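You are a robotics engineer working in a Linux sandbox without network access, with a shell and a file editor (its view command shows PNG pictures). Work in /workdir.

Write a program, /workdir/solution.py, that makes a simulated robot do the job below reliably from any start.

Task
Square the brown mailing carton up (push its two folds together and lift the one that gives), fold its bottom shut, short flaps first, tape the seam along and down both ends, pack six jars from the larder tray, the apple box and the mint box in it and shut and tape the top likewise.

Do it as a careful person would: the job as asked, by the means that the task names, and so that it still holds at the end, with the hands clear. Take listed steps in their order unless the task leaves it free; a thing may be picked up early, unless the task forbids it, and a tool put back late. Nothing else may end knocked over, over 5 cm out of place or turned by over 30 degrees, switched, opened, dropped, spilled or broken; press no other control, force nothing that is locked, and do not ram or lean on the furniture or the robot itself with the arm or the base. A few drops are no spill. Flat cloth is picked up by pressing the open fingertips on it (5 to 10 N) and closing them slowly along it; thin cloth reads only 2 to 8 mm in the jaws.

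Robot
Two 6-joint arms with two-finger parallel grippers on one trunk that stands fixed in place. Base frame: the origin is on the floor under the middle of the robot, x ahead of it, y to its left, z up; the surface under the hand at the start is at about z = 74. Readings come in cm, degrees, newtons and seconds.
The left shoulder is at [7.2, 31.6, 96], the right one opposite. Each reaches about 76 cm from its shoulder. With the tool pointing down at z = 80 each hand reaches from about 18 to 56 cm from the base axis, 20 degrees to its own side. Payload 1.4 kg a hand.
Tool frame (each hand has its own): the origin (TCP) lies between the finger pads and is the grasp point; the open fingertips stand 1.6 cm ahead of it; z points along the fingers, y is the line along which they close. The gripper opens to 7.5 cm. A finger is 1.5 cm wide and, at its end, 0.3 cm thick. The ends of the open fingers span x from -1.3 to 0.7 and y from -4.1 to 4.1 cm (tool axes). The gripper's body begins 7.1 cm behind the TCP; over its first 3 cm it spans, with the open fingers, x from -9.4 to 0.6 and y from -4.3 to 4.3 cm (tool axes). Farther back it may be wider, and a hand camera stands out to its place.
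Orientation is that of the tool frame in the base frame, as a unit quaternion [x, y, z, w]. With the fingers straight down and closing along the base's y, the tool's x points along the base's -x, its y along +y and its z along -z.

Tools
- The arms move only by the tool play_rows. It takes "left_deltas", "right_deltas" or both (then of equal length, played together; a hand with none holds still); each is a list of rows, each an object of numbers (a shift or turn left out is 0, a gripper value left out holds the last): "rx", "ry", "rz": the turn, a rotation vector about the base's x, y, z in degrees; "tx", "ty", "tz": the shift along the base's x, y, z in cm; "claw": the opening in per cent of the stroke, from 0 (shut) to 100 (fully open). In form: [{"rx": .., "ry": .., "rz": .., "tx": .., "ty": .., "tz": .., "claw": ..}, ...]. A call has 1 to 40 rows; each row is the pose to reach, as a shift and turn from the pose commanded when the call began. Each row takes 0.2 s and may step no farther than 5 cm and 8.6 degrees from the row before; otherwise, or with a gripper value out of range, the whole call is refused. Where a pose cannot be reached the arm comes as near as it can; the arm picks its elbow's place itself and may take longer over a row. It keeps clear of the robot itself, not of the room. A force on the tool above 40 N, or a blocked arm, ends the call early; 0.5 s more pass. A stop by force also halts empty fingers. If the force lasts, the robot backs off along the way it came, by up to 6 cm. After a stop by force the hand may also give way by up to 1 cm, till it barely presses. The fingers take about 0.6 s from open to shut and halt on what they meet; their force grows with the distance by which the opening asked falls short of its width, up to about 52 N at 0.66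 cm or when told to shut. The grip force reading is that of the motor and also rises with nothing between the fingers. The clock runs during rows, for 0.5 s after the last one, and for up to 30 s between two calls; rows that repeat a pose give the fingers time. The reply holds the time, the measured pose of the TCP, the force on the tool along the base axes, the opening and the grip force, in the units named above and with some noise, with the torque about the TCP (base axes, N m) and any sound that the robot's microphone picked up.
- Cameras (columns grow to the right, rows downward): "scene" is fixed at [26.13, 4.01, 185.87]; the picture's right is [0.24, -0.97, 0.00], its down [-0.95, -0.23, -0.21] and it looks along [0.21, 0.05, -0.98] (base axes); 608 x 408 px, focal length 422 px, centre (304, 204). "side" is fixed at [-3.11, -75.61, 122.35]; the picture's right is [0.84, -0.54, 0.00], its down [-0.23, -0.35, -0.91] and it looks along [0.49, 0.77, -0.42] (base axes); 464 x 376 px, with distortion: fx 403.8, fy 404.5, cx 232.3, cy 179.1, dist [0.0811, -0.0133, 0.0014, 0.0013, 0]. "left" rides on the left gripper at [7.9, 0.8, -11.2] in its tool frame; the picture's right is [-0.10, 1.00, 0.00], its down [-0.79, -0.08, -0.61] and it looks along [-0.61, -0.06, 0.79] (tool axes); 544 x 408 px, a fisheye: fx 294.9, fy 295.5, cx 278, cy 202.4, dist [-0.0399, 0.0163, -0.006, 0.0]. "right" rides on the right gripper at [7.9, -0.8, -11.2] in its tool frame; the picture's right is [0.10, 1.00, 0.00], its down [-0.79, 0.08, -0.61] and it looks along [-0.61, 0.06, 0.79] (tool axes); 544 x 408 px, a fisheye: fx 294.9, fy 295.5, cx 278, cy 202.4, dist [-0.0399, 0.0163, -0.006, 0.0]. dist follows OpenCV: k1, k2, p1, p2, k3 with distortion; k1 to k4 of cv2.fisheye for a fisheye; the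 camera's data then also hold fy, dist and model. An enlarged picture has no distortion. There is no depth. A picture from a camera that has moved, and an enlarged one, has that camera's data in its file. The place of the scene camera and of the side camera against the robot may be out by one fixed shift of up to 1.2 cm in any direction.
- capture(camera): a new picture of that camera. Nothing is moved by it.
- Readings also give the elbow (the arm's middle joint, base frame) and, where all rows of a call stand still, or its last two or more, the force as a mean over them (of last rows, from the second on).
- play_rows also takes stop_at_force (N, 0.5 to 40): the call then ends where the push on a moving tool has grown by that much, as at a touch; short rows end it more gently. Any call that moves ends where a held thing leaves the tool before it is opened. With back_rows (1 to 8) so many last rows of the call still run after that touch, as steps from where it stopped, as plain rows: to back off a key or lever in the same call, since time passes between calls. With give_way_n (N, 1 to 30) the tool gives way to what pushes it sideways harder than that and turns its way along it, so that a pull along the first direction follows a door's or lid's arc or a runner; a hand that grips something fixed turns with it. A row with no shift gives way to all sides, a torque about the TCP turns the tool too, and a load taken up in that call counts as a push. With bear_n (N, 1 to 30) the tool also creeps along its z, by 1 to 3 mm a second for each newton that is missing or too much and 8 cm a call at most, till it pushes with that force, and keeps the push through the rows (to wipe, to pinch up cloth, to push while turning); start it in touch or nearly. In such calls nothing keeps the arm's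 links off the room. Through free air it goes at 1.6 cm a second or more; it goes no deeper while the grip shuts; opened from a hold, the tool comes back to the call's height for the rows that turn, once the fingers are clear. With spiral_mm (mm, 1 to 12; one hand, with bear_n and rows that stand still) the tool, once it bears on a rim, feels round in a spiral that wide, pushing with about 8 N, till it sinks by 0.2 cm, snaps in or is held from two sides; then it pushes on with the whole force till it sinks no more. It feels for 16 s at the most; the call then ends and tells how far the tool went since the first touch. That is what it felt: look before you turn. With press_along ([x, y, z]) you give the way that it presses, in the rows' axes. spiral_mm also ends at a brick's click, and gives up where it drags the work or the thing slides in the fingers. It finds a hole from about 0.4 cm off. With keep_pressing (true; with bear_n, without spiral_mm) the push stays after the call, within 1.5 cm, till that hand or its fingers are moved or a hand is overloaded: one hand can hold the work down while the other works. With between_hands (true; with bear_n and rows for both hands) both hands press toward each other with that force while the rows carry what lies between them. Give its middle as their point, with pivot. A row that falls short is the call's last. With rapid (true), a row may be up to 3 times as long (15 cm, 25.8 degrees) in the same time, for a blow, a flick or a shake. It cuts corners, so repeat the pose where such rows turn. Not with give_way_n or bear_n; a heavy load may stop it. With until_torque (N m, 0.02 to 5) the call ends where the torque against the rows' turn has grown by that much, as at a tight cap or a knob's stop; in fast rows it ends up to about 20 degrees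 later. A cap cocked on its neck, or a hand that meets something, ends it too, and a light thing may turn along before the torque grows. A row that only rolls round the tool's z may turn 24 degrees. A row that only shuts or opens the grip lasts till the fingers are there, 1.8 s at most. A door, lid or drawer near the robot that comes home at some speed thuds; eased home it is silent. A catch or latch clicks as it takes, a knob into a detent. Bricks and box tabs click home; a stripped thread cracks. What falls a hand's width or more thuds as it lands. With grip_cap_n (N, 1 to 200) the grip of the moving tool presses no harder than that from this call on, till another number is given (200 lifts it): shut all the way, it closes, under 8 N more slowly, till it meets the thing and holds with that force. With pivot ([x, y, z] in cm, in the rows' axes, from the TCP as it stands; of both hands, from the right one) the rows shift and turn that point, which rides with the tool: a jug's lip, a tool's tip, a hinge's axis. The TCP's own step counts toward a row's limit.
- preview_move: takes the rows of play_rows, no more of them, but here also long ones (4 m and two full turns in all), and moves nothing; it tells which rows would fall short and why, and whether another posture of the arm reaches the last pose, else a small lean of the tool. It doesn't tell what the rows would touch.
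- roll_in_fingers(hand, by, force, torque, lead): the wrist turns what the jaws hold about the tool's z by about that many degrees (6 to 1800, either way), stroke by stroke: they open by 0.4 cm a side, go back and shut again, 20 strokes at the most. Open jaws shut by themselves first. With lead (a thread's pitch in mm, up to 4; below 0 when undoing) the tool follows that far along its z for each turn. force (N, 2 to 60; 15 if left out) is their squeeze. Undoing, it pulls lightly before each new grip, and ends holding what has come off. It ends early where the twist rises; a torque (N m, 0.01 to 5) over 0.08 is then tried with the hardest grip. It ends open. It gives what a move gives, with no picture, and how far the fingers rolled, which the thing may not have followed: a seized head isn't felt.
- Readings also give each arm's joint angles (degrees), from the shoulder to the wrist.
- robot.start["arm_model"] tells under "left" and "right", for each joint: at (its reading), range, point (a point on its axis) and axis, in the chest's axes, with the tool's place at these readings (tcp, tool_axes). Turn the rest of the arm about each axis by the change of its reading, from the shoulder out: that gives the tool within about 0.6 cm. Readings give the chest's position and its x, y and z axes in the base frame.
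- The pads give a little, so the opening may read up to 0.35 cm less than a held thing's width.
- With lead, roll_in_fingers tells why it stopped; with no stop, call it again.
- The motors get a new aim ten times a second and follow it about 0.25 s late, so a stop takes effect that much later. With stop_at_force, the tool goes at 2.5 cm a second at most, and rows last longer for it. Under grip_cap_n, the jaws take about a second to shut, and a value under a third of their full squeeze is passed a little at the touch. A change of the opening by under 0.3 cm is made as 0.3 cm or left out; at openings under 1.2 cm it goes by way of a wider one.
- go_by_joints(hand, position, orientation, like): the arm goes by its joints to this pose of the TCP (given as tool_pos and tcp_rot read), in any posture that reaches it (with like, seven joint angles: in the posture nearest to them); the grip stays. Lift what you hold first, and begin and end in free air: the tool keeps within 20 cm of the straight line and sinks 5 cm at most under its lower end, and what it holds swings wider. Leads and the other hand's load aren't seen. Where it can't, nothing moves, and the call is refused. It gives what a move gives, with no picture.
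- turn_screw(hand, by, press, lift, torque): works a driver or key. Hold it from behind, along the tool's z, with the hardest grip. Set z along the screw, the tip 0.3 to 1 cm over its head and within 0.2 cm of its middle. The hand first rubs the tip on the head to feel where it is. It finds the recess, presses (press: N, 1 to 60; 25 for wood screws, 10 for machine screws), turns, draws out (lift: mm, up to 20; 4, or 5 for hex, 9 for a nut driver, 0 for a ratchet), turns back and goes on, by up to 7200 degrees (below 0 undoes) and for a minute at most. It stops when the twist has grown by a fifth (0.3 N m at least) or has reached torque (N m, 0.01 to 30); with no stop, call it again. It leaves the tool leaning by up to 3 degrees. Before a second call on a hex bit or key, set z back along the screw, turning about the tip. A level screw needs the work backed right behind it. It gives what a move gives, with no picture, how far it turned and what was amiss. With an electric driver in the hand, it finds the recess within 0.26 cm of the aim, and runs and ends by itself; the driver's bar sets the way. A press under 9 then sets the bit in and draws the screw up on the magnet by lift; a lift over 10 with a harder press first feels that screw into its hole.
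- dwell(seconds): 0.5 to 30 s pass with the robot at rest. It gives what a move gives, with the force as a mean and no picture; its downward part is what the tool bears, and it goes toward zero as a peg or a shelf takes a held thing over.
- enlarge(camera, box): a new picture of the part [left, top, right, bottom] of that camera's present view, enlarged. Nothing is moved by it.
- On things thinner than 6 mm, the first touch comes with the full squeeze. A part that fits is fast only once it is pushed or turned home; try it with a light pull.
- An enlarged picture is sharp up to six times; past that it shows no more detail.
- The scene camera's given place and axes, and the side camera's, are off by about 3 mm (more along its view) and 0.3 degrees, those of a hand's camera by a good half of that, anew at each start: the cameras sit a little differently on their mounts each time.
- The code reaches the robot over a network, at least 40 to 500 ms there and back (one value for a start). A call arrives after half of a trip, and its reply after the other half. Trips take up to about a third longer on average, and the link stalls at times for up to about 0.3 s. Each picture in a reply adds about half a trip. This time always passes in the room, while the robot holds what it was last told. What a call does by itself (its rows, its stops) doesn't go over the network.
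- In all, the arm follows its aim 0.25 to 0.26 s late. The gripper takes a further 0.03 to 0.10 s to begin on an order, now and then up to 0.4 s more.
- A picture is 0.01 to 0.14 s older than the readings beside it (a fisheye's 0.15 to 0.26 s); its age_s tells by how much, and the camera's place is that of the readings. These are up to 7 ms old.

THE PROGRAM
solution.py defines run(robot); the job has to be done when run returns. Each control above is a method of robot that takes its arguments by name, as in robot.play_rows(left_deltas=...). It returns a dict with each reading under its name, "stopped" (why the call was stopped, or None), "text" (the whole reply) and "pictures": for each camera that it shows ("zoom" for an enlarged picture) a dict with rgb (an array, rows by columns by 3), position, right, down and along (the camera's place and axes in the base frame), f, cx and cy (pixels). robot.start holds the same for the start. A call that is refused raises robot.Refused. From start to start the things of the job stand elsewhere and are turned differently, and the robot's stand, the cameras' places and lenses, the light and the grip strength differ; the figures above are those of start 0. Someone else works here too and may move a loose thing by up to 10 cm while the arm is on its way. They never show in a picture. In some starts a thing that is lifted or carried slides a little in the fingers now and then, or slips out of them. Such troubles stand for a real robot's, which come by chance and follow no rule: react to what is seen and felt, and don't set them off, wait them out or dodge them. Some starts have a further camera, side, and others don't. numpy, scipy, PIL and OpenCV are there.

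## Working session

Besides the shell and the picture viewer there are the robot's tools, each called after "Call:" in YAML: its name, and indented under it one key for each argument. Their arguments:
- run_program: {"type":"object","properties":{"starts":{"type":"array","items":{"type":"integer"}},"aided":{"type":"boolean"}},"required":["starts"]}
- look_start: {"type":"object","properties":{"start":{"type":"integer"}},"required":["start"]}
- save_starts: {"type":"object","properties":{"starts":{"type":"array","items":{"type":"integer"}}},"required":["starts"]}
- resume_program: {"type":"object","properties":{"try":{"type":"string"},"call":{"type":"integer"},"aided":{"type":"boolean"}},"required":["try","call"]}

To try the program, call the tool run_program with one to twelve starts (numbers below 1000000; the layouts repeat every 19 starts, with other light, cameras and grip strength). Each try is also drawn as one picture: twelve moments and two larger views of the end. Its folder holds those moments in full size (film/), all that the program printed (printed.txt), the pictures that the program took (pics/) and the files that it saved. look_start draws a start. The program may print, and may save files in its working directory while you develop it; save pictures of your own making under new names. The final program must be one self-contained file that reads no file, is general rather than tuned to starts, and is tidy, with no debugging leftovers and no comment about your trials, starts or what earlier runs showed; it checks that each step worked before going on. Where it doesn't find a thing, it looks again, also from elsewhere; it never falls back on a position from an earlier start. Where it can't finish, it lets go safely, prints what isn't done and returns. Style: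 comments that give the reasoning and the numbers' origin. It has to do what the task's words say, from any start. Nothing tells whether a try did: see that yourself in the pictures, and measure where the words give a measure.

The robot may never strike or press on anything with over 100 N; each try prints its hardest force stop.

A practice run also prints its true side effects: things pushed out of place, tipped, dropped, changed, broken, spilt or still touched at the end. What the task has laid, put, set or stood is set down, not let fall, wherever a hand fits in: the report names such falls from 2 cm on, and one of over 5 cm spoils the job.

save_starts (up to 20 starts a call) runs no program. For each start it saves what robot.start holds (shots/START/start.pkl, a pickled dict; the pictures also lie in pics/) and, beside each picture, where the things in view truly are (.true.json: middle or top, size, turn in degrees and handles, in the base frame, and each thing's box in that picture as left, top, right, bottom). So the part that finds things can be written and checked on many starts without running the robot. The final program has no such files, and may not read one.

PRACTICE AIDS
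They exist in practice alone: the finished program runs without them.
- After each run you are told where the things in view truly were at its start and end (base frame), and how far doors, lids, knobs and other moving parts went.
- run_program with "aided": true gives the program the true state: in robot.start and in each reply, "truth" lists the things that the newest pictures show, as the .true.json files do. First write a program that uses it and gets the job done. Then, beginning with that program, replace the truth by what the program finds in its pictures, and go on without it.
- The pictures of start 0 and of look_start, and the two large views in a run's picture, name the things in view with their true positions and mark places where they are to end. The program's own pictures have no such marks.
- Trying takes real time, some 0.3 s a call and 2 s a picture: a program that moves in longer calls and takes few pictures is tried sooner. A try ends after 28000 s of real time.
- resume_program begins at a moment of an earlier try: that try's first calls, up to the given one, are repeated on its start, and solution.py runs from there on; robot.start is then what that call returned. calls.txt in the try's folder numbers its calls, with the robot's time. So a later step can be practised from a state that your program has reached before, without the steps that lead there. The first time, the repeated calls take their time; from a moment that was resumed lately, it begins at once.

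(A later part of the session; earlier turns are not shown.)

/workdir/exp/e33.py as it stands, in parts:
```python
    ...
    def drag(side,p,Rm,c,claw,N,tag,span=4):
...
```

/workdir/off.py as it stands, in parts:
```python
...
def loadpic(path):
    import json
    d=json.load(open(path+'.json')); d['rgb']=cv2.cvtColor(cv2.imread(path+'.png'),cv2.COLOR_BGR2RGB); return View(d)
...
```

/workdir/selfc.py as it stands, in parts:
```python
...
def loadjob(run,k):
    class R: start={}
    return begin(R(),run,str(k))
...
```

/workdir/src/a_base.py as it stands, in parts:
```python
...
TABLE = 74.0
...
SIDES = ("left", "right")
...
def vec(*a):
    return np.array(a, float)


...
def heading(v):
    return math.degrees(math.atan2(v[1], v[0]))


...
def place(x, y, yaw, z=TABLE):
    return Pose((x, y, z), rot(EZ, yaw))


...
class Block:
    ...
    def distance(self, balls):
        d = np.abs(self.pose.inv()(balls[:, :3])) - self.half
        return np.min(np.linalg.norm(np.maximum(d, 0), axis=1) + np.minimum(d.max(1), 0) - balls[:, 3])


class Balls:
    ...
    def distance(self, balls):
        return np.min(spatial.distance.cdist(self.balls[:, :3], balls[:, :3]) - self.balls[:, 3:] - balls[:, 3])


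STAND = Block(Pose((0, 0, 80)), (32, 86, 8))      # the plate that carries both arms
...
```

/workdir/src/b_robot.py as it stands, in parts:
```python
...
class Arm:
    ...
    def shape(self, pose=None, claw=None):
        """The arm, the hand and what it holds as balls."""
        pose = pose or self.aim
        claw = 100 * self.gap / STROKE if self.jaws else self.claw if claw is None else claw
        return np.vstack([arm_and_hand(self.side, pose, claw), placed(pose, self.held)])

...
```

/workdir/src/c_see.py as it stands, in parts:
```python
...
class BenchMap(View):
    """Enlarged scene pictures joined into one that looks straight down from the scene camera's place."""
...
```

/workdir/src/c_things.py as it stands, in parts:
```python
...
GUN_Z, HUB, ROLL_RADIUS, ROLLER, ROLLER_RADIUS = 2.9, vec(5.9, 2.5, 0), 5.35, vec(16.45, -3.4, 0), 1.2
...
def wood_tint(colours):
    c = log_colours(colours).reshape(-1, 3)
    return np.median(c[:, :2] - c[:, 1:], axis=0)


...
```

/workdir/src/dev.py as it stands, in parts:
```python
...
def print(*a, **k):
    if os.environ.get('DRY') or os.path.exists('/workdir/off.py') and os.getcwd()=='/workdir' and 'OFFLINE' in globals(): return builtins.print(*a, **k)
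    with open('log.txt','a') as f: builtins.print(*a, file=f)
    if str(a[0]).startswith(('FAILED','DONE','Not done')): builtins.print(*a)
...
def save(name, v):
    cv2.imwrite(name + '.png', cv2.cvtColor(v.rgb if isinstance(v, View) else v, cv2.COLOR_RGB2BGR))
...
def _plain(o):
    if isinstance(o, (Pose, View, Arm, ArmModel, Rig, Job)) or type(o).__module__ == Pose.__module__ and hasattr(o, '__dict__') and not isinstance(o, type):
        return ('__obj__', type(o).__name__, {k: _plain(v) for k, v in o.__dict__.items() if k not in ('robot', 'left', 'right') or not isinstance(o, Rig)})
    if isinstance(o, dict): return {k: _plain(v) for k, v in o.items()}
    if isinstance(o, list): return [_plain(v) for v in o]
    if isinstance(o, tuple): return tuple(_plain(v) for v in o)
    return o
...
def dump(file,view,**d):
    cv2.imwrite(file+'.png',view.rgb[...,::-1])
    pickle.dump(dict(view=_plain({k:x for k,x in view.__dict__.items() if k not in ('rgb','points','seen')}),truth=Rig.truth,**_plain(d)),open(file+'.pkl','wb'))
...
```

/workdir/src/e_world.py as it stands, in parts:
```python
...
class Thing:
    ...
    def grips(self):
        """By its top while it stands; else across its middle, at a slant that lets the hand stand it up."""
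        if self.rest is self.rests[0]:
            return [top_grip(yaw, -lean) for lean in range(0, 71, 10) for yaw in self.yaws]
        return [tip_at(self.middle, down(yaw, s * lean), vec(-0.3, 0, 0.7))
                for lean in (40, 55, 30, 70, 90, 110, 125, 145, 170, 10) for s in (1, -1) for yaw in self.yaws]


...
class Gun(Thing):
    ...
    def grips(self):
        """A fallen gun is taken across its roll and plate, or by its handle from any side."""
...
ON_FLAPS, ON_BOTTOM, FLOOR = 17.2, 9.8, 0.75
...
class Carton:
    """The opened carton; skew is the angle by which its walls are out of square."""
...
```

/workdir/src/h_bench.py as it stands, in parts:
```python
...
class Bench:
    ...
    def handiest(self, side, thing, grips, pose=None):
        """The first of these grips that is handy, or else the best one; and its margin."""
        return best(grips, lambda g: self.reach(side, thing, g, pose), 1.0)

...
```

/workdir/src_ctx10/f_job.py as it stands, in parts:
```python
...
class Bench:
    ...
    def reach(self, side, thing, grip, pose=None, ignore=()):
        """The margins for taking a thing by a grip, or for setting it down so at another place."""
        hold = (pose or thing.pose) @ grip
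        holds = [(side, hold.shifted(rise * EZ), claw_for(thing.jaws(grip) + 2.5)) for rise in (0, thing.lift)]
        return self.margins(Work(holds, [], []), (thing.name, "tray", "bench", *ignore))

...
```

View /workdir/v.png

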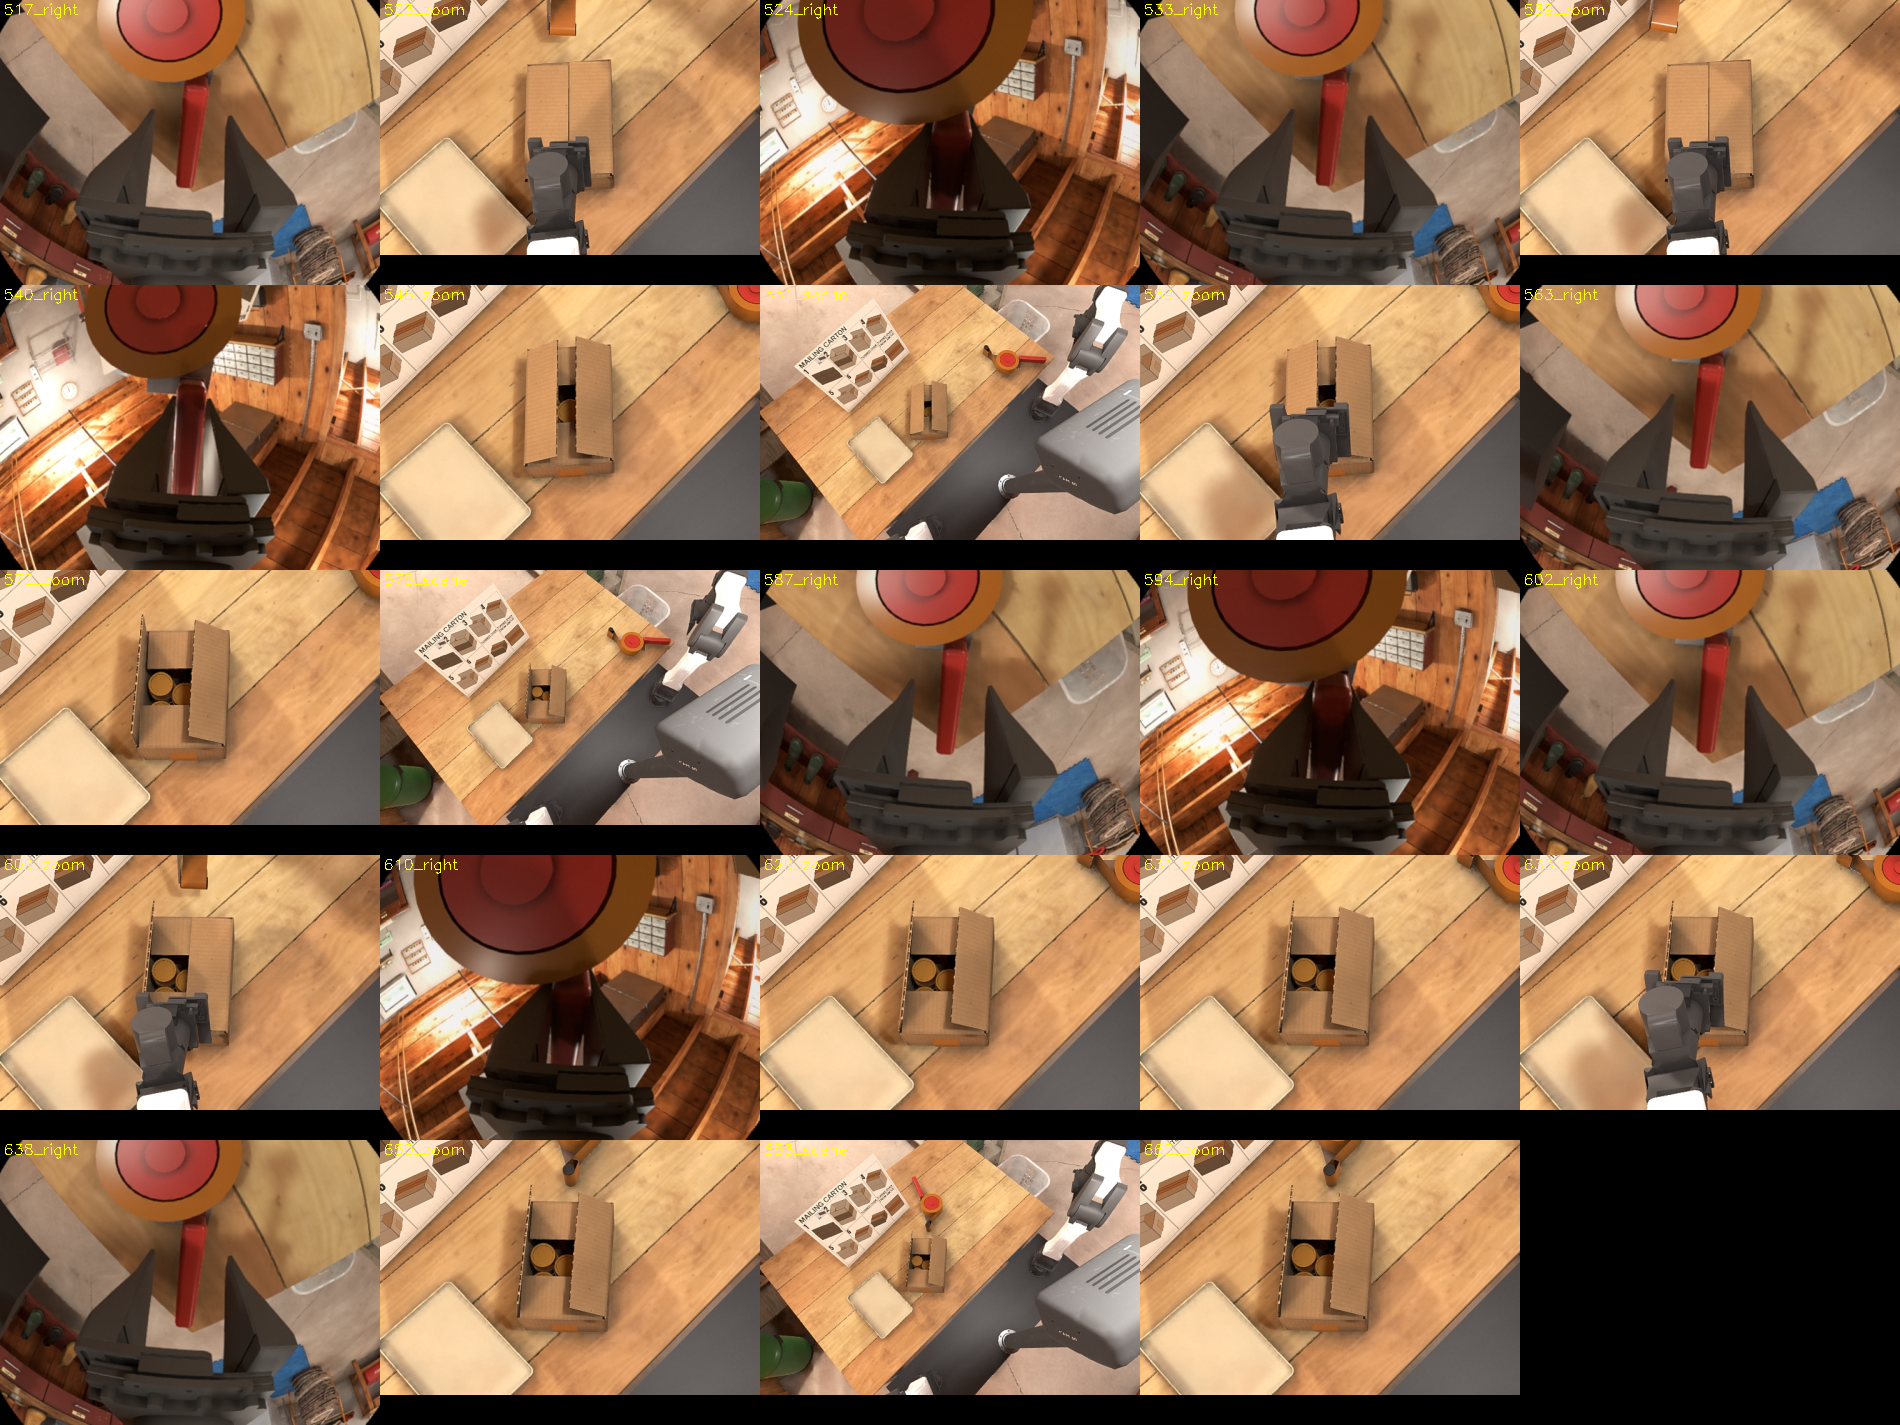

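```bash
cd /workdir
cp -r src src_bak_1500; cat src/e_xfit.py; grep -n "def gun_sits_right" -A32 src/*.py | cut -d- -f3- | head -60; cat src/g_strip.py
```

```text
# ----------------------------------------------------------- seeing the carton

class EdgeMap:
    """The straight edges of a picture, as vectors at twice their direction, so that an edge's two senses are one."""

    def __init__(self, view, hidden):
        self.view = view
        colours = log_colours(view.rgb)
        colours = 2 * colours - colours.mean(-1, keepdims=True)     # card and wood differ more in tint than in brightness
        # The flutes make a cut edge a row of dashes some 9 pixels apart, so steps are averaged over more than that length.
        y, x = np.mgrid[-16:17, -16:17].astype(np.float32)
        field, total = 0, 0
        for angle in np.arange(12) * math.pi / 12:
            along, across = x * math.cos(angle) + y * math.sin(angle), y * math.cos(angle) - x * math.sin(angle)
            kernel = across * np.exp(-0.5 * ((along / 6.5) ** 2 + (across / 0.75) ** 2))
            energy = blur((cv2.filter2D(colours, -1, kernel / (kernel * across).sum()) ** 2).mean(-1), 1.0)
            field, total = field + energy[..., None] * np.float32([math.cos(2 * angle), math.sin(2 * angle)]), total + energy
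        size, shown = np.sqrt(total) + 1e-6, (~hidden).astype(np.float32)
        field *= (shown / (size * (size + 0.01)))[..., None]
        # Taking off the wider neighbourhood leaves nothing of the wood's grain.
        self.fine, self.coarse = (np.dstack([(blur(field, a) - blur(field, b)) * gain * shown[..., None], shown])
                                  for a, b, gain in ((1.0, 6.0, 1.6), (2.5, 10.0, 2.0)))

    def score(self, points, ways, weights, shifts=np.zeros(3), coarse=False):
        """The length of edge (cm) found at these points, less a fifth of what is in view; one for each shift."""
        step = self.view.pixel(points + 0.1 * ways) - self.view.pixel(points)
        u, v = step.T / (np.linalg.norm(step, axis=1) + 1e-9)
        wanted = np.column_stack([u * u - v * v, 2 * u * v, np.full(len(u), -0.2)]) * weights[:, None]
        found = pick(self.coarse if coarse else self.fine, self.view.pixel(points + shifts[..., None, :]))
        return (found * wanted).sum((-1, -2))


def carton_lines(carton, panels):
    """The carton's edges as (start, end, plainness, panel); an unbent crease hardly shows."""
    for k, (frame, half, length) in enumerate(panels):
        if k < 4:
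            # A wall's frame is that of a flap folded down inside, so its x points inward.
            across = [(-0.1, length, 1.0)] + [(-0.2, DEEP - 0.8 * (k < FIRST), 0.3)] * (carton.height == ON_FLAPS)
        else:
            across = [(0.1, 0, np.interp(abs(carton.angles[k - 4]), [10, 40], [0.3, 1]))]
            across += [(0, length - TAPE_WIDTH / 2, 0.4) if carton.taped and k - 4 >= FIRST else (0, length, 1.0)]
        for x, z, weight in across:
            yield frame(x, -half, z), frame(x, half, z), weight, k
        for y in (-half, half):
            yield frame(0, y, 0), frame(0, y, length), 1.0, k


def carton_edges(carton, eye):
    """Points along the edges that the carton does not itself hide from the eye, their directions and weights (cm as seen)."""
    panels, rows = carton.panels(), []
    for a, b, weight, k in carton_lines(carton, panels):
        size = np.linalg.norm(np.cross(b - a, unit(a + b - 2 * eye)))
        n = math.ceil(size / 0.8)
        rows.append(np.column_stack([a + np.outer((np.arange(n) + 0.5) / n, b - a), np.tile([*unit(b - a), weight * size / n, k], (n, 1))]))
    rows = np.vstack(rows)
    for k, (frame, half, length) in enumerate(panels):
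        p, e = frame.inv()(rows[:, :3]), frame.inv()(eye)
        t = p[:, 0] / (p[:, 0] - e[0] + 1e-9)
        hit = np.abs(p + t[:, None] * (e - p) - (0, 0, length / 2))
        rows = rows[(rows[:, 7] == k) | (np.abs(p[:, 0]) < 0.22) | (t < 0) | (hit[:, 1] > half + 0.1) | (hit[:, 2] > length / 2 + 0.1)]
    points, ways, weights = rows[:, :3], rows[:, 3:6], rows[:, 6]

    # Edges that fall together in the picture share one edge's worth.
    sight = points - eye
    sight /= np.linalg.norm(sight, axis=1, keepdims=True)
    normal = np.cross(sight, ways)
    normal /= np.linalg.norm(normal, axis=1, keepdims=True) + 1e-9
    seen = sight * np.linalg.norm(points.mean(0) - eye)
    i, j = spatial.cKDTree(seen).query_pairs(1.0, output_type="ndarray").T
    apart = seen[i] - seen[j]
    aside = (apart * normal[i]).sum(1)
    along = np.sqrt(np.maximum((apart ** 2).sum(1) - aside ** 2, 0))
    alike = np.maximum(1 - along / 0.8, 0) * np.exp(-(aside / 0.45) ** 2) * (normal[i] * normal[j]).sum(1) ** 8
    crowd = weights + np.bincount(i, alike * weights[j], len(rows)) + np.bincount(j, alike * weights[i], len(rows))
    return points, ways, weights / np.maximum(crowd / 0.8, 1)


Fit = collections.namedtuple("Fit", "score share carton")


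def fit_carton(edges, guess, reach, turn, flaps=(), skews=()):
    """The carton within reach cm and turn degrees of the guess that the edges bear out best, with the length and
    the share of its edges that are found. The named flaps may have any angle, and the walls any of the skews."""
    eye, middle = edges.view.pose.p, guess.middle

    def doubt(c):
        """In cm of edge: what it takes to believe in a change."""
        return (3 * min(np.linalg.norm(c.middle - middle) / 4, 1) + 3 * min(c.pose.gap(guess.pose)[1] / 12, 1)
                + 0.05 * abs(c.skew - guess.skew) + 0.08 * np.minimum(np.abs(np.subtract(c.angles, guess.angles)), 60).sum())

    def score(c):
        return edges.score(*carton_edges(c, eye)) - doubt(c)

    def slide(c, coarse):
        points, ways, weights = carton_edges(c, eye)

        def moved_score(pose):
            move = pose @ Pose(-middle)
            return edges.score(move(points), ways @ move.R.T, weights, coarse=coarse) - doubt(c.changed(move @ c.pose))

        return c.changed(climb(moved_score, Pose(middle), 0.3 if coarse else 0.15)[0] @ Pose(-middle) @ c.pose)

    def bend(c):
        for flap in flaps:
            c = max((c.changed(flap=flap, angle=a) for a in [c.angles[flap], *range(-24, 109, 4)]), key=score)
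        # Of a lying carton mostly the upper wall shows, so that keeps its place.
        shifts = [WIDE / 2 * (level(c.skew) - level(s))[1] * c.lying for s in skews]
        return max([c] + [c.changed(c.pose @ Pose(d * EX), s) for d, s in zip(shifts, skews)], key=score)

    span = np.arange(-reach, reach + 0.01, 0.5)
    shifts = np.stack(np.meshgrid(span, span, [0.0]), -1).reshape(-1, 3)
    trials = []
    for yaw in np.arange(-turn, turn + 0.01, 2.5):
        pose = guess.pose.turned(EZ, yaw, middle)
        scores = edges.score(*(a[::2] for a in carton_edges(guess.changed(pose), eye)), shifts, True)
        trials += [(scores[k], pose.shifted(shifts[k])) for k in np.argsort(-scores)[:8]]
    starts = [guess.pose]
    for _, pose in sorted(trials, key=lambda t: -t[0]):
        if len(starts) < 4 and all(pose.gap(p)[0] > 1.1 or pose.gap(p)[1] > 4 for p in starts[1:]):
            starts.append(pose)
    fits = sorted((slide(slide(guess.changed(pose), True), False) for pose in starts), key=score)
    found = max((slide(bend(c), False) for c in fits[-2:]), key=score)
    points, ways, weights = carton_edges(found, eye)
    in_view = weights @ pick(edges.fine, edges.view.pixel(points))[:, 2]
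    length = edges.score(points, ways, weights)
    return Fit(length, length / (in_view + 5), found)
src/c_things.py:234:def gun_sits_right(view, gun):
    """Whether the dark ring round the held gun's hub shows where it should; half a centimetre there is one at the roller."""
    dark = np.minimum(cv2.morphologyEx(blur(log_colours(view.rgb.max(-1)), 1.0), cv2.MORPH_BLACKHAT, disc(7)), 0.8)
    circle, shift = ring(vec(5.8, 2.75, 2.17), 3.85, 72, 0)[:, :3], np.zeros(3)
    for half, pitch, soft in ((1.2, 0.15, 4), (0.2, 0.04, 1)):
        shifts = shift + lattice(-half * np.ones(3), half * np.ones(3), pitch)[:, :3]
        scores = pick(blur(dark, soft), view.pixel(gun(circle + shifts[:, None]))).mean(1)
        shift = shifts[scores.argmax()]
    Bench.note(None, "hub", shift, float(scores.max()))
    return scores.max() > 0.28 and np.linalg.norm(shift) < 0.5


def find_bench_edges(bench):
    """The x of the bench's front edge and the y of its right end: the floor is greyer than the wood."""
    wood = tints(bench)[1] > -0.14
    edges = []
    for axis, band in ((0, np.abs(bench.points[..., 1]) < 45), (1, np.abs(bench.points[..., 0] - 55) < 14)):
        votes = np.where(band & bench.seen, np.where(wood, 1.0, -1.0), 0.0).sum(1 - axis)
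        edges.append(np.take(bench.points, np.argmax(np.cumsum(votes)), axis)[0, axis])
    return edges

src/dev.py:228:def gun_sits_right(view,gun):
    dump('held%03d'%NCALL[0],view,gun=gun); return _fhg(view,gun)
_pack=Job.pack
def _pack2(self,side,names,slot):
    _pack(self,side,names,slot)
    if DRY or not AIDED[0]: return
    P=self.carton.pose; o=[(np.linalg.norm(P.inv()(t['centre']+self.off)[:2]-slot[:2]),P.inv()(t['centre']+self.off),t) for t in Rig.truth if t['name'] in ('jar',*BOXES)]
    if o: d,p,t=min(o,key=lambda e:e[0]); _note(self,'   true place off',p[:2]-slot[:2],'z',p[2],'tilt',t.get('tilt'))
Job.pack=_pack2
def stages(robot,first=0,last=99,run=None,fix=lambda job:0):
    AIDED[0]='truth' in robot.start
    job=begin(robot,run,str(first-1)) if run else begin(robot)
    fix(job); steps=job.steps()
    for k in range(first,min(last+1,len(steps))):
        print('=====',k,steps[k][0],'call',NCALL[0],'t %.0f'%Rig.time); t0=time.process_time(); STAGE[0]=k
        try: job.persist(steps[k][1])
        except Failed as e:
            print('FAILED',k,steps[k][0],e)
            if not DRY: snap(job.rig,vec(42,-4,82),half=30); job.give_up()
            return job
        if k==0 and not DRY:
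            job.off=np.zeros(3)
            if AIDED[0]: job.off=job.flat.p-(tbox(robot.start['truth']+list(LAST.values()))@Pose((0,-7.55,0))).p
            print('corner',job.corner,'off',job.off,{n:(t.pose.p[:2].round(1).tolist(),round(heading(t.pose.R[:,0]))) for n,t in job.things.items() if isinstance(t,Thing)})
        if k==1: print(*['%s (%.1f %.1f %.0f)'%(n,*p.p[:2],heading(p.R[:,0])) for n in ('flat','lane','standing','spot','upright','parking') for p in [getattr(job,n,None)] if p],'cpu %.0f'%(time.process_time()-t0))
        if not DRY: checkpoint(job,str(k))
    print('DONE up to',k); return job
STAGE=[0]
def find_ck(robot):
    """the newest checkpoint that this resumed start comes from"""
    import glob, re
    t=robot.start['time']; out=[]
    for f in glob.glob('/workdir/runs/*/printed.txt')+glob.glob('/workdir/runs/*/log.txt'):


# -------------------------------------------------------------------- taping

def gun_start(height):
    """Where the gun is brought to hang: beyond the far end, its roller a hand's width over the bench."""
    return -19, 7 - height, -15


class Strip:
    """One strip of tape: up the far end, along the seam and down the near end, where tilting the gun back cuts it.

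    The tape takes from 3 N on, and is heard coming off the roll. A push would make the roller jump at the corners,
    so it is lifted round them.
    """
    END = HALF_LONG + CARD / 2 + ROLLER_RADIUS
    DOWN = -4.5     # just short of the end walls' middle: a strip that crosses it snaps, and a new one starts

    def __init__(self, rig, carton):
        self.rig, self.frame, self.height = rig, carton.pose, carton.height
        self.stop, self.fix, self.harder = (*gun_start(self.height), 0, 0), np.zeros(3), 1.0
        rig.right.contact, rig.right.held, rig.heard = TAPE_GRIP.inv()(ROLLER), placed(TAPE_GRIP.inv(), Gun.balls), ""

    def miss(self):
        """From the roller to where it should be."""
        arm = self.rig.right
        return vec(self.stop[0], 0, self.stop[1] + self.height + 0.25) - self.frame.inv()(arm.at(arm.contact))

    def go(self, *stops, step=0.8):
        """Each stop: the roller's x and height over the lid, the gun's pitch, and the push along x and z. Tells what was heard."""
        rows, before = [], len(self.rig.heard)
        for goal in stops:
            change = np.abs(np.subtract(goal, self.stop))
            n = math.ceil(max(math.hypot(*change[:2]) / step, change[2] / 4, change[3:].max() / 2, 0.1))
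            for x, z, pitch, along, up in np.linspace(self.stop, goal, n + 1)[1:]:
                gun = self.frame @ gun_at(self.height, x, z, pitch).shifted(self.fix)
                rows.append((gun @ TAPE_GRIP, 0, self.harder * self.frame.R @ vec(along, 0, up)))
            self.stop = goal
        self.rig.play(dict(right=rows + rows[-1:]))
        Bench.note(self, "roller", self.stop[:2], self.miss())
        return self.rig.heard[before:]

    def settle(self, keep):
        """Friction leaves the roller, 18 cm from the fingers, up to a centimetre off: aim that much further."""
        for _ in range(3):
            if np.abs(self.miss()).max() < 0.45:
                break
            self.fix += 0.8 * self.miss()
            self.go(self.stop)
        self.fix *= keep

    def lay(self, *stops, first=False):
        """Rolls on under pressure; where no tape comes off, goes over it again harder. Tells whether the strip goes on."""
        back, before = self.stop, len(self.rig.heard)
        for _ in range(3):
            self.go(*stops)
            if first:
                self.rig.heard = self.rig.heard.rpartition("snap")[2]
            if "snap" in self.rig.heard or np.abs(self.miss()).max() > 2:
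                break
            if "rip" in self.rig.heard[before:]:
                return True
            self.harder += 0.2
            self.go(back)
        return False

    def begin(self):
        end = self.END
        self.go((-end - 1, self.DOWN, -10, 0, 0), step=1.5)
        self.settle(EY)
        if not self.lay((-end, self.DOWN, -10, 6.5, 0), (-end, -3.2, -7.5, 6.5, 0.7), first=True):
            return False
        # Pressed on the wall the roller reads 0.45 cm too deep; more than that, and the lid begins further on.
        self.frame = self.frame @ Pose(np.clip(-0.7 * (self.miss()[0] + 0.45), -0.4, 0.6) * EX)
        self.go((-end, -0.9, -3, 6.5, 0.7))
        self.go((-12.7, -0.7, -3, 0.5, 0), (-12.7, 1, -1, 0.5, 0), (-11.8, 1.7, 0, 0, 0), (-10.2, 1.7, 0, 0, 0))
        self.settle(EX + EY)
        self.go((-10.2, 1.2, 0, 0, -8))
        self.fix[0] = 0
        return bool(np.abs(self.miss()).max() < 2) and self.lay((-3, 1.2, 5, 0.5, -8))

    def end(self):
        end = self.END
        if not (self.lay((4, 1.2, 12, 0.5, -8)) and self.lay((8, 1.2, 25, 0.5, -8), (10.1, 1.2, 36, 0.3, -7.5))):
            return False
        # On the lid the roller reads 0.35 cm low; any more or less is an error of height that holds for the corner too.
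        self.frame = self.frame.shifted(np.clip(0.35 - self.miss()[2], -0.7, 0.7) * EZ)
        self.go(*[(*stop, 0, 0) for stop in ROUND_CORNER])
        self.settle(EY + EZ)
        self.harder = 1.0
        self.go((end, -1.3, 50, -6, 0))
        self.fix[2] = 0
        if not self.lay((end, -3.4, 52, -6, -0.5)):
            return False
        # The blade meets the tape at a pitch of 35 to 45 degrees.
        sounds = (self.go((end, self.DOWN, pitch, -5.5, 0)) for pitch in (53, 44, 36, 28))
        return any(heard.rfind("snap") > heard.rfind("rip") for heard in sounds)

    def let_up(self):
        """Takes the roller off the carton, wherever the strip has ended."""
        x, z, pitch = self.stop[:3]
        if z < 0:
            self.go((math.copysign(13.2, x), z, pitch, 0, 0), (math.copysign(16, x), z, min(pitch, 30), 0, 0))
        else:
            self.go((x, z + 0.5, pitch, 0, 0), (x, z + 6, min(pitch, 30), 0, 0))

    def leave(self):
        self.go((self.stop[0], 6, self.stop[2], 0, 0), (-6, 8, 0, 0, 0), step=2)
```

```bash
cd /workdir && cat rg.py; cat rg2.py; cat dryall.py; sed -n 1,112p src/c_see.py | grep -n "class BenchMap" -A60
```

```text
# rg.py: right_gun offline with ideal moves, from the state of a run
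exec(open('/workdir/selfc.py').read().split("if __name__")[0])
import time
from multiprocessing import Pool
def trial(arg):
    job=loadjob('084_start229',5); v,D=loadsee('runs/086_start229/find311')
    for n,t in D['things'].items():
        if n not in('bench','stand','trunk'): job.things[n]=t
    for t in job.loose(): t.fallen=False
    gun=job.things['tape gun']; log=[]
    if arg is not None:
        x,y,yaw,kind=arg
        R=rot(EZ,yaw)@(rot(EX,177) if kind==0 else ON_ROLL[kind-1] if kind<3 else np.eye(3))
        gun.pose=tip_at(vec(x,y,TABLE-((Askew.CORNERS-HUB)@R[2]).min()),R,HUB)
        if min(t.distance(gun.shape()) for n,t in job.things.items() if n not in('bench','tape gun'))<0.3: return arg,None
    for s in SIDES: job.rig.arms[s].aim=job.rig.arms[s].at=READY[s]; job.rig.arms[s].push=np.zeros(3)
    Bench.note=lambda self,*a:log.append('drag%s'%a[3][:2].round(0)) if a[0]=='drag' else 0
    job.rig.travel=job.rig.move=lambda *a,**k:0; job.rig.feel=lambda *a,**k:{}
    job.refind=lambda t,*a:0
    def shift(t,m):
        p=m[0]; a=math.degrees(math.acos(np.clip(p.R[2,2],-1,1))); log.append('%s->%s %.0f'%(m[1][0][0],p(HUB)[:2].round(0),a))
        t.pose=place(*p.p[:2],heading(p.R[:,0]),TABLE+GUN_Z) if a<55 else p
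    job.shift=shift; t0=time.process_time()
    try: job.right_gun(gun); r='ok'
    except Failed as e: r='FAIL '+str(e)
    return arg,r,log,round(time.process_time()-t0)
if __name__=='__main__':
    rng=np.random.default_rng(int(sys.argv[2]) if len(sys.argv)>2 else 0)
    args=[None]+[(round(rng.uniform(48,70)),round(rng.uniform(-46,-15)),round(rng.uniform(0,360)),[0,0,0,1,2,0][k%6]) for k in range(int(sys.argv[1]))]
    with Pool(2) as P:
        for r in P.imap(trial,args):
            if r[1]: print(*r,flush=True)
exec(open('/workdir/selfc.py').read().split("if __name__")[0])
import time
job=loadjob('084_start229',5); v,D=loadsee('runs/086_start229/find311')
for n,t in D['things'].items():
    if n not in('bench','stand','trunk'): job.things[n]=t
gun=job.things['tape gun']; g0=gun.pose
Bench.note=lambda *a:0
def tilt2(p,angle):
    q=tilted(p,90); rim=q(HUB+ROLL_RADIUS*level(110.6)+2.4*EZ)
    return q.turned(q.R@level(20.6),90-angle,rim)
flat=list(job.free_places(gun,gun.rests[:1],60))
goals={'roll1':list(job.free_places(gun,[Askew(ON_ROLL[1])],60)),'roll0':list(job.free_places(gun,[Askew(ON_ROLL[0])],60)),'100':[tilt2(p,100) for p in flat]}
print(goals['100'][0].R[2], (goals['100'][0](Askew.CORNERS))[:,2].min())
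for yaw in [None]+list(range(0,360,45)):
    if yaw is not None:
        R=rot(EZ,yaw)@rot(EX,177)
        gun.pose=tip_at(vec(42,-34,TABLE-((Askew.CORNERS-HUB)@R[2]).min()),R,HUB)
    now=list(job.usable(gun,gun.pose)); o=[]
    for n,G in goals.items():
        mv,m=best(((p,h) for p in G for h in now),lambda m:itertools.chain(job.reach(m[1][0],gun,m[1][1],m[0]),job.reach(m[1][0],gun,m[1][1])),1.2)
        o.append('%s %.1f %s'%(n,m,mv and (mv[0](HUB).round(0).tolist(),round(heading(mv[0].R[:,0])))))
    print(yaw,len(now),*o,flush=True)
"""kinematic dry run of the whole job on layout N: python3 dryall.py N [v]"""
import runpy, pickle, os, sys, json, numpy as np, glob, io, contextlib
from scipy.spatial.transform import Rotation
os.environ['DRY']='1'; os.makedirs('/tmp/dry', exist_ok=True)
G = runpy.run_path('/workdir/solution.py'); G = G['run'].__globals__; globals().update({k:v for k,v in G.items() if not k.startswith('__')})
N=int(sys.argv[1]); V=len(sys.argv)>2
LAY={0:(19,36.5),1:(29,21.5),2:(24,26.5),3:(24,26.5),4:(29,21.5),5:(29,41.5),6:(24,21.5),7:(19,26.5),11:(19,26.5),8:(14,26.5),9:(34,31.5),10:(19,31.5),18:(19,31.5),12:(19,36.5),16:(19,36.5),13:(24,36.5),14:(24,41.5),15:(24,41.5),17:(24,31.5)}
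S = pickle.load(open(f'/workdir/shots/{N}/start.pkl', 'rb')); S.pop('truth',None)
D={}; JARS=set()
for f in glob.glob(f'/workdir/shots/{N}/pics/*.true.json'):
    for t in json.load(open(f))['things']:
        if t['name']=='jar': JARS.add(tuple(t['centre']))
        else: D[t['name']]=t
SNAP=[0]
_go=Strip.go
def go(s,*st,**k): SNAP[0]=int(st[-1][2]==44); return _go(s,*st,**k)
Strip.go=go; Strip.miss=lambda s:np.zeros(3)
class Mock:
    class Refused(Exception): pass
    start = S; width=0.35
    def __init__(s): s.t = 0; s.claw=dict(left=100,right=100); s.w=dict(left=0,right=0); s.told={k:Pose(S[k+'_tool_pos'],Rotation.from_quat(S[k+'_tcp_rot']).as_matrix()) for k in SIDES}
    def reply(s):
        r = dict(stopped=None, text='heard: rip'+' snap'*SNAP[0], time=s.t, pictures={})
        for k in SIDES:
            p = s.told[k]; q = solve_arm(k, p)[0]
            r.update({k+'_joint angles': np.insert(q, 2, 0), k+'_tool_pos': p.p, k+'_tcp_rot': Rotation.from_matrix(p.R).as_quat(), k+'_ft_force': [0,0,7], k+'_moment': [0,0,0], k+'_finger_gap': max(s.claw[k]*.075,s.w[k]), k+'_finger_force': 20})
        return r
    def play_rows(s, **a):
        for k in SIDES:
            rows = a.get(k+'_deltas')
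            if not rows: continue
            p0 = last = s.told[k]; assert len(rows) <= 40
            for r in rows:
                p = Pose(p0.p + [r['tx'], r['ty'], r['tz']], from_rotvec([r['rx'], r['ry'], r['rz']]) @ p0.R)
                d, an = last.gap(p); assert d <= 5 and an <= 8.6, (d, an); assert 0<=r['claw']<=100; last = p
            s.told[k] = last; s.claw[k] = r['claw']; n = len(rows)
            if r['claw']>0: s.w[k]=0
            elif 'grip_cap_n' in a: s.w[k]=.35 if a['grip_cap_n']==20 else s.width
        s.t += 0.2*n + 0.7
        return s.reply()
    def dwell(s, seconds): s.t += seconds; return s.reply()
m = Mock()
def survey(self):
    self.rig.move(**PARK, step=4.5, turn=8.2); e,ty=LAY[N]; self.corner=vec(e,ty-92); T=self.things
    T['card']=Block(Pose((e+57,0,TABLE)),(10,200,70)); c=D['brown mailing carton']
    T['carton']=tube(place(*c['centre'][:2],c['yaw']+90)@Pose((0,-7.55,0)),FLAT)
    T['tape gun']=Gun('tape gun',place(e+26+N%3-1,ty-60+N%4-1.5,(N*7)%30-11,TABLE+GUN_Z))
    for k,p in enumerate(sorted(JARS)): T['jar %d'%(k+1)]=Jar('jar %d'%(k+1),Pose((*p[:2],81)))
    T['tray']=Block(Pose((e+25.5,ty,TABLE+.7)),(25.8,18.4,1.4))
    for n in BOXES: T[n]=Box(n,BOXES[n]); T[n].pose=place(*D[n]['centre'][:2],D[n]['yaw'],81.2)
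Bench.survey=survey; Bench.refind=lambda *a:0; Bench.search=lambda *a:None; Job.see_carton=lambda *a,**k:0; Rig.look=lambda *a:None
G['gun_sits_right']=lambda v,g:True
CUR=['']
for K in (Jar,Box,Gun):
    def jaws(s,g,_j=K.jaws): m.width=_j(s,g); CUR[0]=s.name; return m.width
    K.jaws=jaws
_p=G['_play']; import traceback
def play(self,tracks,**o):
    fr=[f for f in traceback.extract_stack() if 'solution' in f.filename and f.name not in ('move','<lambda>')]; where='%s:%d'%(fr[-1].name,fr[-1].lineno)+(' <%s:%d'%(fr[-2].name,fr[-2].lineno) if len(fr)>1 else '')
    n=len(next(iter(tracks.values()))); worst={}
    for k in range(n):
        B={s:a.shape(*tracks[s][k][:2]) if s in tracks else a.shape() for s,a in self.arms.items()}
        for s in tracks:
            c={name:t.distance(B[s]) for name,t in self.obstacles.items()}; c['arm']=Balls(B['left']).distance(B['right']); c['room']=self.arms[s].room(tracks[s][k][0],tracks[s][k][2])/2
            for name,v in c.items(): worst[s[0],name]=min(worst.get((s[0],name),99),v)
    free=fr[-1].name in ('travel','pack') or 'pack' in where and fr[-1].name=='let_go'
    bad={k:round(float(v),1) for k,v in worst.items() if v<(0.0 if free or k[1] not in ('carton','bench') else -2.5) and not (fr[-1].name in ('take','let_go') and k[1]==CUR[0])}
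    if fr[-1].name in ('take','lower','let_go') and CUR[0]=='tape gun': bad.pop(('r','bench'),0)
    if bad: print('  LIMIT [%d]'%G['NCALL'][0],where,bad)
    return _p(self,tracks,**o)
Rig.play=play; Rig.call=lambda self,name,**a:(G['NCALL'].__setitem__(0,G['NCALL'][0]+1),G['_call'](self,name,**a))[1]
os.chdir('/tmp/dry'); buf = io.StringIO()
try:
    with contextlib.redirect_stdout(buf): G['run'](m)
finally:
    L = [l for l in buf.getvalue().split('\n') if l and (V or any(w in l for w in ('LIMIT','FAILED','margins','shift','MISHAP')))]
    print('LAYOUT',N,LAY[N],'time %.0f calls %d'%(m.t,G['NCALL'][0])); print('\n'.join(L[:200 if V else 30]))
38:class BenchMap(View):
39-    """Enlarged scene pictures joined into one that looks straight down from the scene camera's place."""
40-    RES = 0.15
41-    XS, YS = (12.0, 88.0), (-72.0, 68.0)
42-
43-    def __init__(self, tiles):
44-        self.points = grid(Pose((0, 0, TABLE)), self.XS, self.YS, self.RES)
45-        total, weight = 0.0, 0.0
46-        for tile in tiles:
47-            colours, seen = sample(tile, self.points)
48-            w = cv2.distanceTransform(seen.astype(np.uint8), cv2.DIST_L2, 3)
49-            total, weight = total + colours * w[..., None], weight + w
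50-        self.seen = weight > 0
51-        eye = tiles[0].pose.p
52-        View.__init__(self, dict(
53-            rgb=(total / np.maximum(weight, 1e-3)[..., None]).round().astype(np.uint8), position=eye,
54-            right=-EY, down=-EX, along=-EZ, f=(eye[2] - TABLE) / self.RES,
55-            cx=(self.YS[1] - eye[1]) / self.RES + 0.5, cy=(self.XS[1] - eye[0]) / self.RES + 0.5))
56-
57-
58-def map_bench(rig):
59-    """Covers the bench with enlarged scene pictures of about 0.13 cm a pixel."""
60-    scene = rig.look("scene")
61-    height, width = scene.rgb.shape[:2]
62-    px = scene.pixel(grid(Pose((0, 0, TABLE)), (18, 80), (-64, 58), 3.0)).reshape(-1, 2)
63-    px = px[np.all((px > 0) & (px < (width, height)), axis=1)]
64-    size = np.minimum(1.0, 0.13 * scene.f[0] / (scene.pose.p[2] - TABLE)) * vec(width, height)
65-    low, high = px.min(0), px.max(0)
66-    steps = [np.linspace(low[k], max(low[k], high[k] - size[k]), 1 + math.ceil(max(0, high[k] - low[k] - size[k]) / (size[k] - 6)))
67-             for k in (0, 1)]
68-    tiles = []
69-    for u in steps[0]:
70-        for v in steps[1]:
71-            corner = np.minimum(vec(u, v), vec(width, height) - size)
72-            if np.all((px >= corner) & (px <= corner + size), axis=1).sum() > 3:
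73-                tiles.append(rig.zoom("scene", [*corner, *(corner + size)]))
74-    return BenchMap(tiles)
75-
76-
77-def log_colours(rgb):
78-    """Logarithms, so that a step between two colours is as strong in dim light as in bright."""
79-    return np.log(np.asarray(rgb, np.float32) + 8)
80-
81-
82-def find_flat_carton(bench):
83-    """The flat carton's frame (x toward its top flaps, y toward its left fold) by its outline, creases and two slots."""
84-    res, best = 0.2, (-np.inf, None)
85-
86-    def score_map(frame, half):
87-        pts = grid(frame, (-half, half), (-half - 6, half + 6), res)
88-        img = blur(log_colours(sample(bench, pts)[0]), 0.8)
89-        across, along = (np.minimum(np.linalg.norm(g, axis=-1), 0.06) for g in np.gradient(img, axis=(0, 1)))
90-        grey = img.mean(-1)
91-        slot = np.clip(np.minimum(np.roll(grey, 4, 1), np.roll(grey, -4, 1)) - grey, 0, 0.4)
92-        crease = np.clip(np.minimum(np.roll(grey, 4, 0), np.roll(grey, -4, 0)) - grey, -0.05, 0.08)
93-
94-        def line(image, x, y, dx, dy):
95-            mean = cv2.blur(image, (max(1, round(dy / res)), max(1, round(dx / res))))
96-            return ndimage.shift(mean, (x / res, y / res), order=0)
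97-
98-        total = 0.0
```

```bash
cd /workdir && cat selfc.py | head -30; grep -h "corner \[\|parking (" runs/090_start239/log.txt runs/090_start234/log.txt; for d in runs/090_start*; do s=${d##*start}; echo $((s%19)) $(grep -h "parking (" $d/log.txt); done; cat > /tmp/q.py <<'E'
exec(open('/workdir/selfc.py').read().split("if __name__")[0])
job=loadjob('090_start239',16)
P='/workdir/runs/103_start277/pics/'
b=BenchMap([loadpic(P+'%d_zoom'%k) for k in range(654,660)])
middle = b.seen & (np.abs(b.points[..., 1]) < 45) & (np.abs(b.points[..., 0] - 55) < 20); b.wood=wood_tint(b.rgb[middle])
job.things['carton']=Carton(place(41.2,0.2,132),ON_BOTTOM,[90,90,55,55])
gun=job.things['tape gun']; print(list(job.things),job.corner)
AIDED[0]=False
r=_search(job,gun,b,vec(*job.corner+(25,56),TABLE),62,True)
print(r.p,heading(r.R[:,0]),r.R[2],r(HUB),r(ROLLER)); gun.pose=r
pickle.dump(_plain(job),open('/tmp/j277.pkl','wb'))
for s in SIDES:
    g,m=job.handiest(s,gun,gun.grips()); print(s,m,[round(x,1) for x in job.reach(s,gun,g)])
print({n:round(t.distance(gun.shape()),1) for n,t in job.things.items() if t is not gun})
job.rig.travel=job.rig.move=lambda *a,**k:0; job.rig.feel=lambda *a,**k:{}
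job.refind=lambda t,*a:0
try: job.drag(gun)
except Failed as e: print(e)
save('/workdir/v.png',b)
E
python3 /tmp/q.py
```

```text
exec(open('off.py').read())
import sys
def states(run):
    out={}
    with open('runs/%s/states.pkl'%run,'rb') as f:
        while True:
            try: n,arms,T=pickle.load(f)
            except EOFError: break
            out[n]=(arms,T)
    return out
def loadjob(run,k):
    class R: start={}
    return begin(R(),run,str(k))
if __name__=='__main__':
  for run in ('077_start208','077_start214','077_start209'):
    job=loadjob(run,3); rig=job.rig
    slant,m=job.slant_for(job.carton,job.standing); print(run,'slant',slant,m)
    hold=flap_hold(job.carton.height,slant,18); goal=job.carton.pose@hold.shifted(-5*hold.R[:,2])
    def play(tracks,**o):
        for i,(p,c,f) in enumerate(tracks['left']):
            q=rig.left.joints_for(p,f); hand=placed(p,hand_shape(7.5))
            sh,el,pi,ce,_=arm_frames('left',q)
            up=Balls(chain(sh,el,3.6)).distance(hand); ft=Balls(chain((6,30,84),(6,30,96),4)).distance(hand)
            fo=Balls(chain(el,pi,3.5)).distance(hand[hand_shape(7.5)[:,0]>2])
            print(i+1,p.p.round(1),q.round(0),'upper %.1f foot %.1f fore %.1f stand %.1f'%(up,ft,fo,rig.obstacles['stand'].distance(arm_and_hand('left',p,100))), 'other %.1f'%Balls(rig.right.shape()).distance(arm_and_hand('left',p,100)))
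    rig.play=play
    rig.travel('left',goal,100)
corner [ 18.4 -65.2] off [0. 0. 0.] {'tape gun': ([43.7, -34.6], -6), 'jar 1': ([44.4, 22.4], 0), 'jar 2': ([36.6, 22.4], 0), 'jar 3': ([52.4, 30.8], 0), 'jar 4': ([44.4, 30.8], 0), 'jar 5': ([52.3, 22.4], 0), 'jar 6': ([36.6, 30.8], 0), 'apple box': ([40.9, -49.5], 106), 'mint box': ([51.0, -50.3], 85)}
flat (39.2 -3.1 4) lane (40.0 -10.5 -5) standing (42.0 -7.0 130) spot (42.0 -6.0 115) upright (40.0 0.0 138) parking (30.0 -48.0 50) cpu 48
corner [ 23.65 -71.65] off [0. 0. 0.] {'tape gun': ([54.7, -36.6], -1), 'jar 1': ([41.6, 17.0], 0), 'jar 2': ([49.4, 17.1], 0), 'jar 3': ([57.3, 25.5], 0), 'jar 4': ([49.4, 25.5], 0), 'jar 5': ([41.6, 25.5], 0), 'jar 6': ([57.3, 17.1], 0), 'apple box': ([44.4, -52.6], 99), 'mint box': ([55.6, -55.1], 112)}
flat (42.4 -17.2 -6) lane (43.0 -16.5 -5) standing (40.0 -8.0 126) spot (42.0 -6.0 115) upright (38.0 -4.0 126) parking (30.0 -52.0 40) cpu 48
2 flat (39.8 -6.5 -20) lane (43.0 -10.5 -10) standing (42.0 -7.0 130) spot (42.0 -6.0 115) upright (40.0 -2.0 130) parking (34.0 -50.0 60) cpu 4
3 flat (44.5 -6.8 12) lane (44.5 -12.0 10) standing (41.0 -7.0 130) spot (42.0 -6.0 115) upright (40.0 -1.0 134) parking (32.0 -48.0 50) cpu 7
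4 flat (44.3 -8.1 -20) lane (44.5 -15.0 -15) standing (41.0 -7.0 130) spot (42.0 -6.0 115) upright (39.0 -3.0 130) parking (36.0 -50.0 40) cpu 6
5 flat (49.4 12.0 -0) lane (43.0 4.5 15) standing (41.0 -7.0 130) spot (42.0 -6.0 115) upright (40.0 -1.0 134) parking (34.0 -44.0 70) cpu 10
6 flat (42.4 -17.2 -6) lane (43.0 -16.5 -5) standing (40.0 -8.0 126) spot (42.0 -6.0 115) upright (38.0 -4.0 126) parking (30.0 -52.0 40) cpu 48
7 flat (38.3 -3.9 -11) lane (40.0 -10.5 -10) standing (42.0 -7.0 130) spot (42.0 -6.0 115) upright (40.0 -2.0 134) parking (28.0 -48.0 50) cpu 9
8 flat (35.4 -4.9 -4) lane (40.0 -12.0 -5) standing (41.0 -7.0 130) spot (42.0 -6.0 115) upright (40.0 -2.0 130) parking (28.0 -48.0 40) cpu 6
9 flat (50.5 1.5 -23) lane (49.0 -6.0 -15) standing (45.0 -12.0 126) spot (44.0 -6.0 115) upright (44.0 2.0 138) parking (38.0 -46.0 60) cpu 36
10 flat (36.4 -2.1 -8) lane (40.0 -6.0 0) standing (42.0 -7.0 130) spot (42.0 -6.0 115) upright (40.0 -2.0 134) parking (28.0 -44.0 50) cpu 8
11 flat (39.2 -3.1 4) lane (40.0 -10.5 -5) standing (42.0 -7.0 130) spot (42.0 -6.0 115) upright (40.0 0.0 138) parking (30.0 -48.0 50) cpu 48
12 flat (36.5 -2.7 -19) lane (40.0 -6.0 0) standing (41.0 -7.0 130) spot (42.0 -6.0 115) upright (40.0 -2.0 130) parking (26.0 -46.0 60) cpu 7
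13 flat (46.6 -0.6 23) lane (46.0 -1.5 15) standing (42.0 -7.0 130) spot (42.0 -6.0 115) upright (40.0 -2.0 130) parking (32.0 -44.0 60) cpu 3
['bench', 'stand', 'trunk', 'card', 'carton', 'tray', 'tape gun'] [ 18.4 -65.2]
[421] 0s askew 138 [ 64.  -24.   76.9] [-0.   -0.02  1.  ]
[421] 0s fits tape gun [(0.75, [66.1, -23.8, 76.9]), (0.42, [62.1, -25.1, 76.9])]
[ 70.39 -23.82  76.9 ] 158.5274001238989 [0. 0. 1.] [ 63.99 -23.99  76.9 ] [ 56.33 -14.63  76.9 ]
left -69.13947947996184 [np.float64(2.8), -67.7, np.float64(27.5), -69.1, np.float64(29.0), np.float64(-6.1), np.float64(-6.1)]
right -19.066513979094918 [np.float64(2.8), -16.9, np.float64(25.1), -19.1, np.float64(23.8), np.float64(-6.1), np.float64(-6.1)]
{'bench': np.float64(0.0), 'stand': np.float64(39.1), 'trunk': np.float64(56.1), 'card': np.float64(-5.8), 'carton': np.float64(8.6), 'tray': np.float64(30.8)}
[421] 0s drag tape gun right [ 63.99 -23.99  79.8 ] [-18.   0.   0.] [ 0.34 -0.   -0.94] 2.48
the tape gun is out of reach
```

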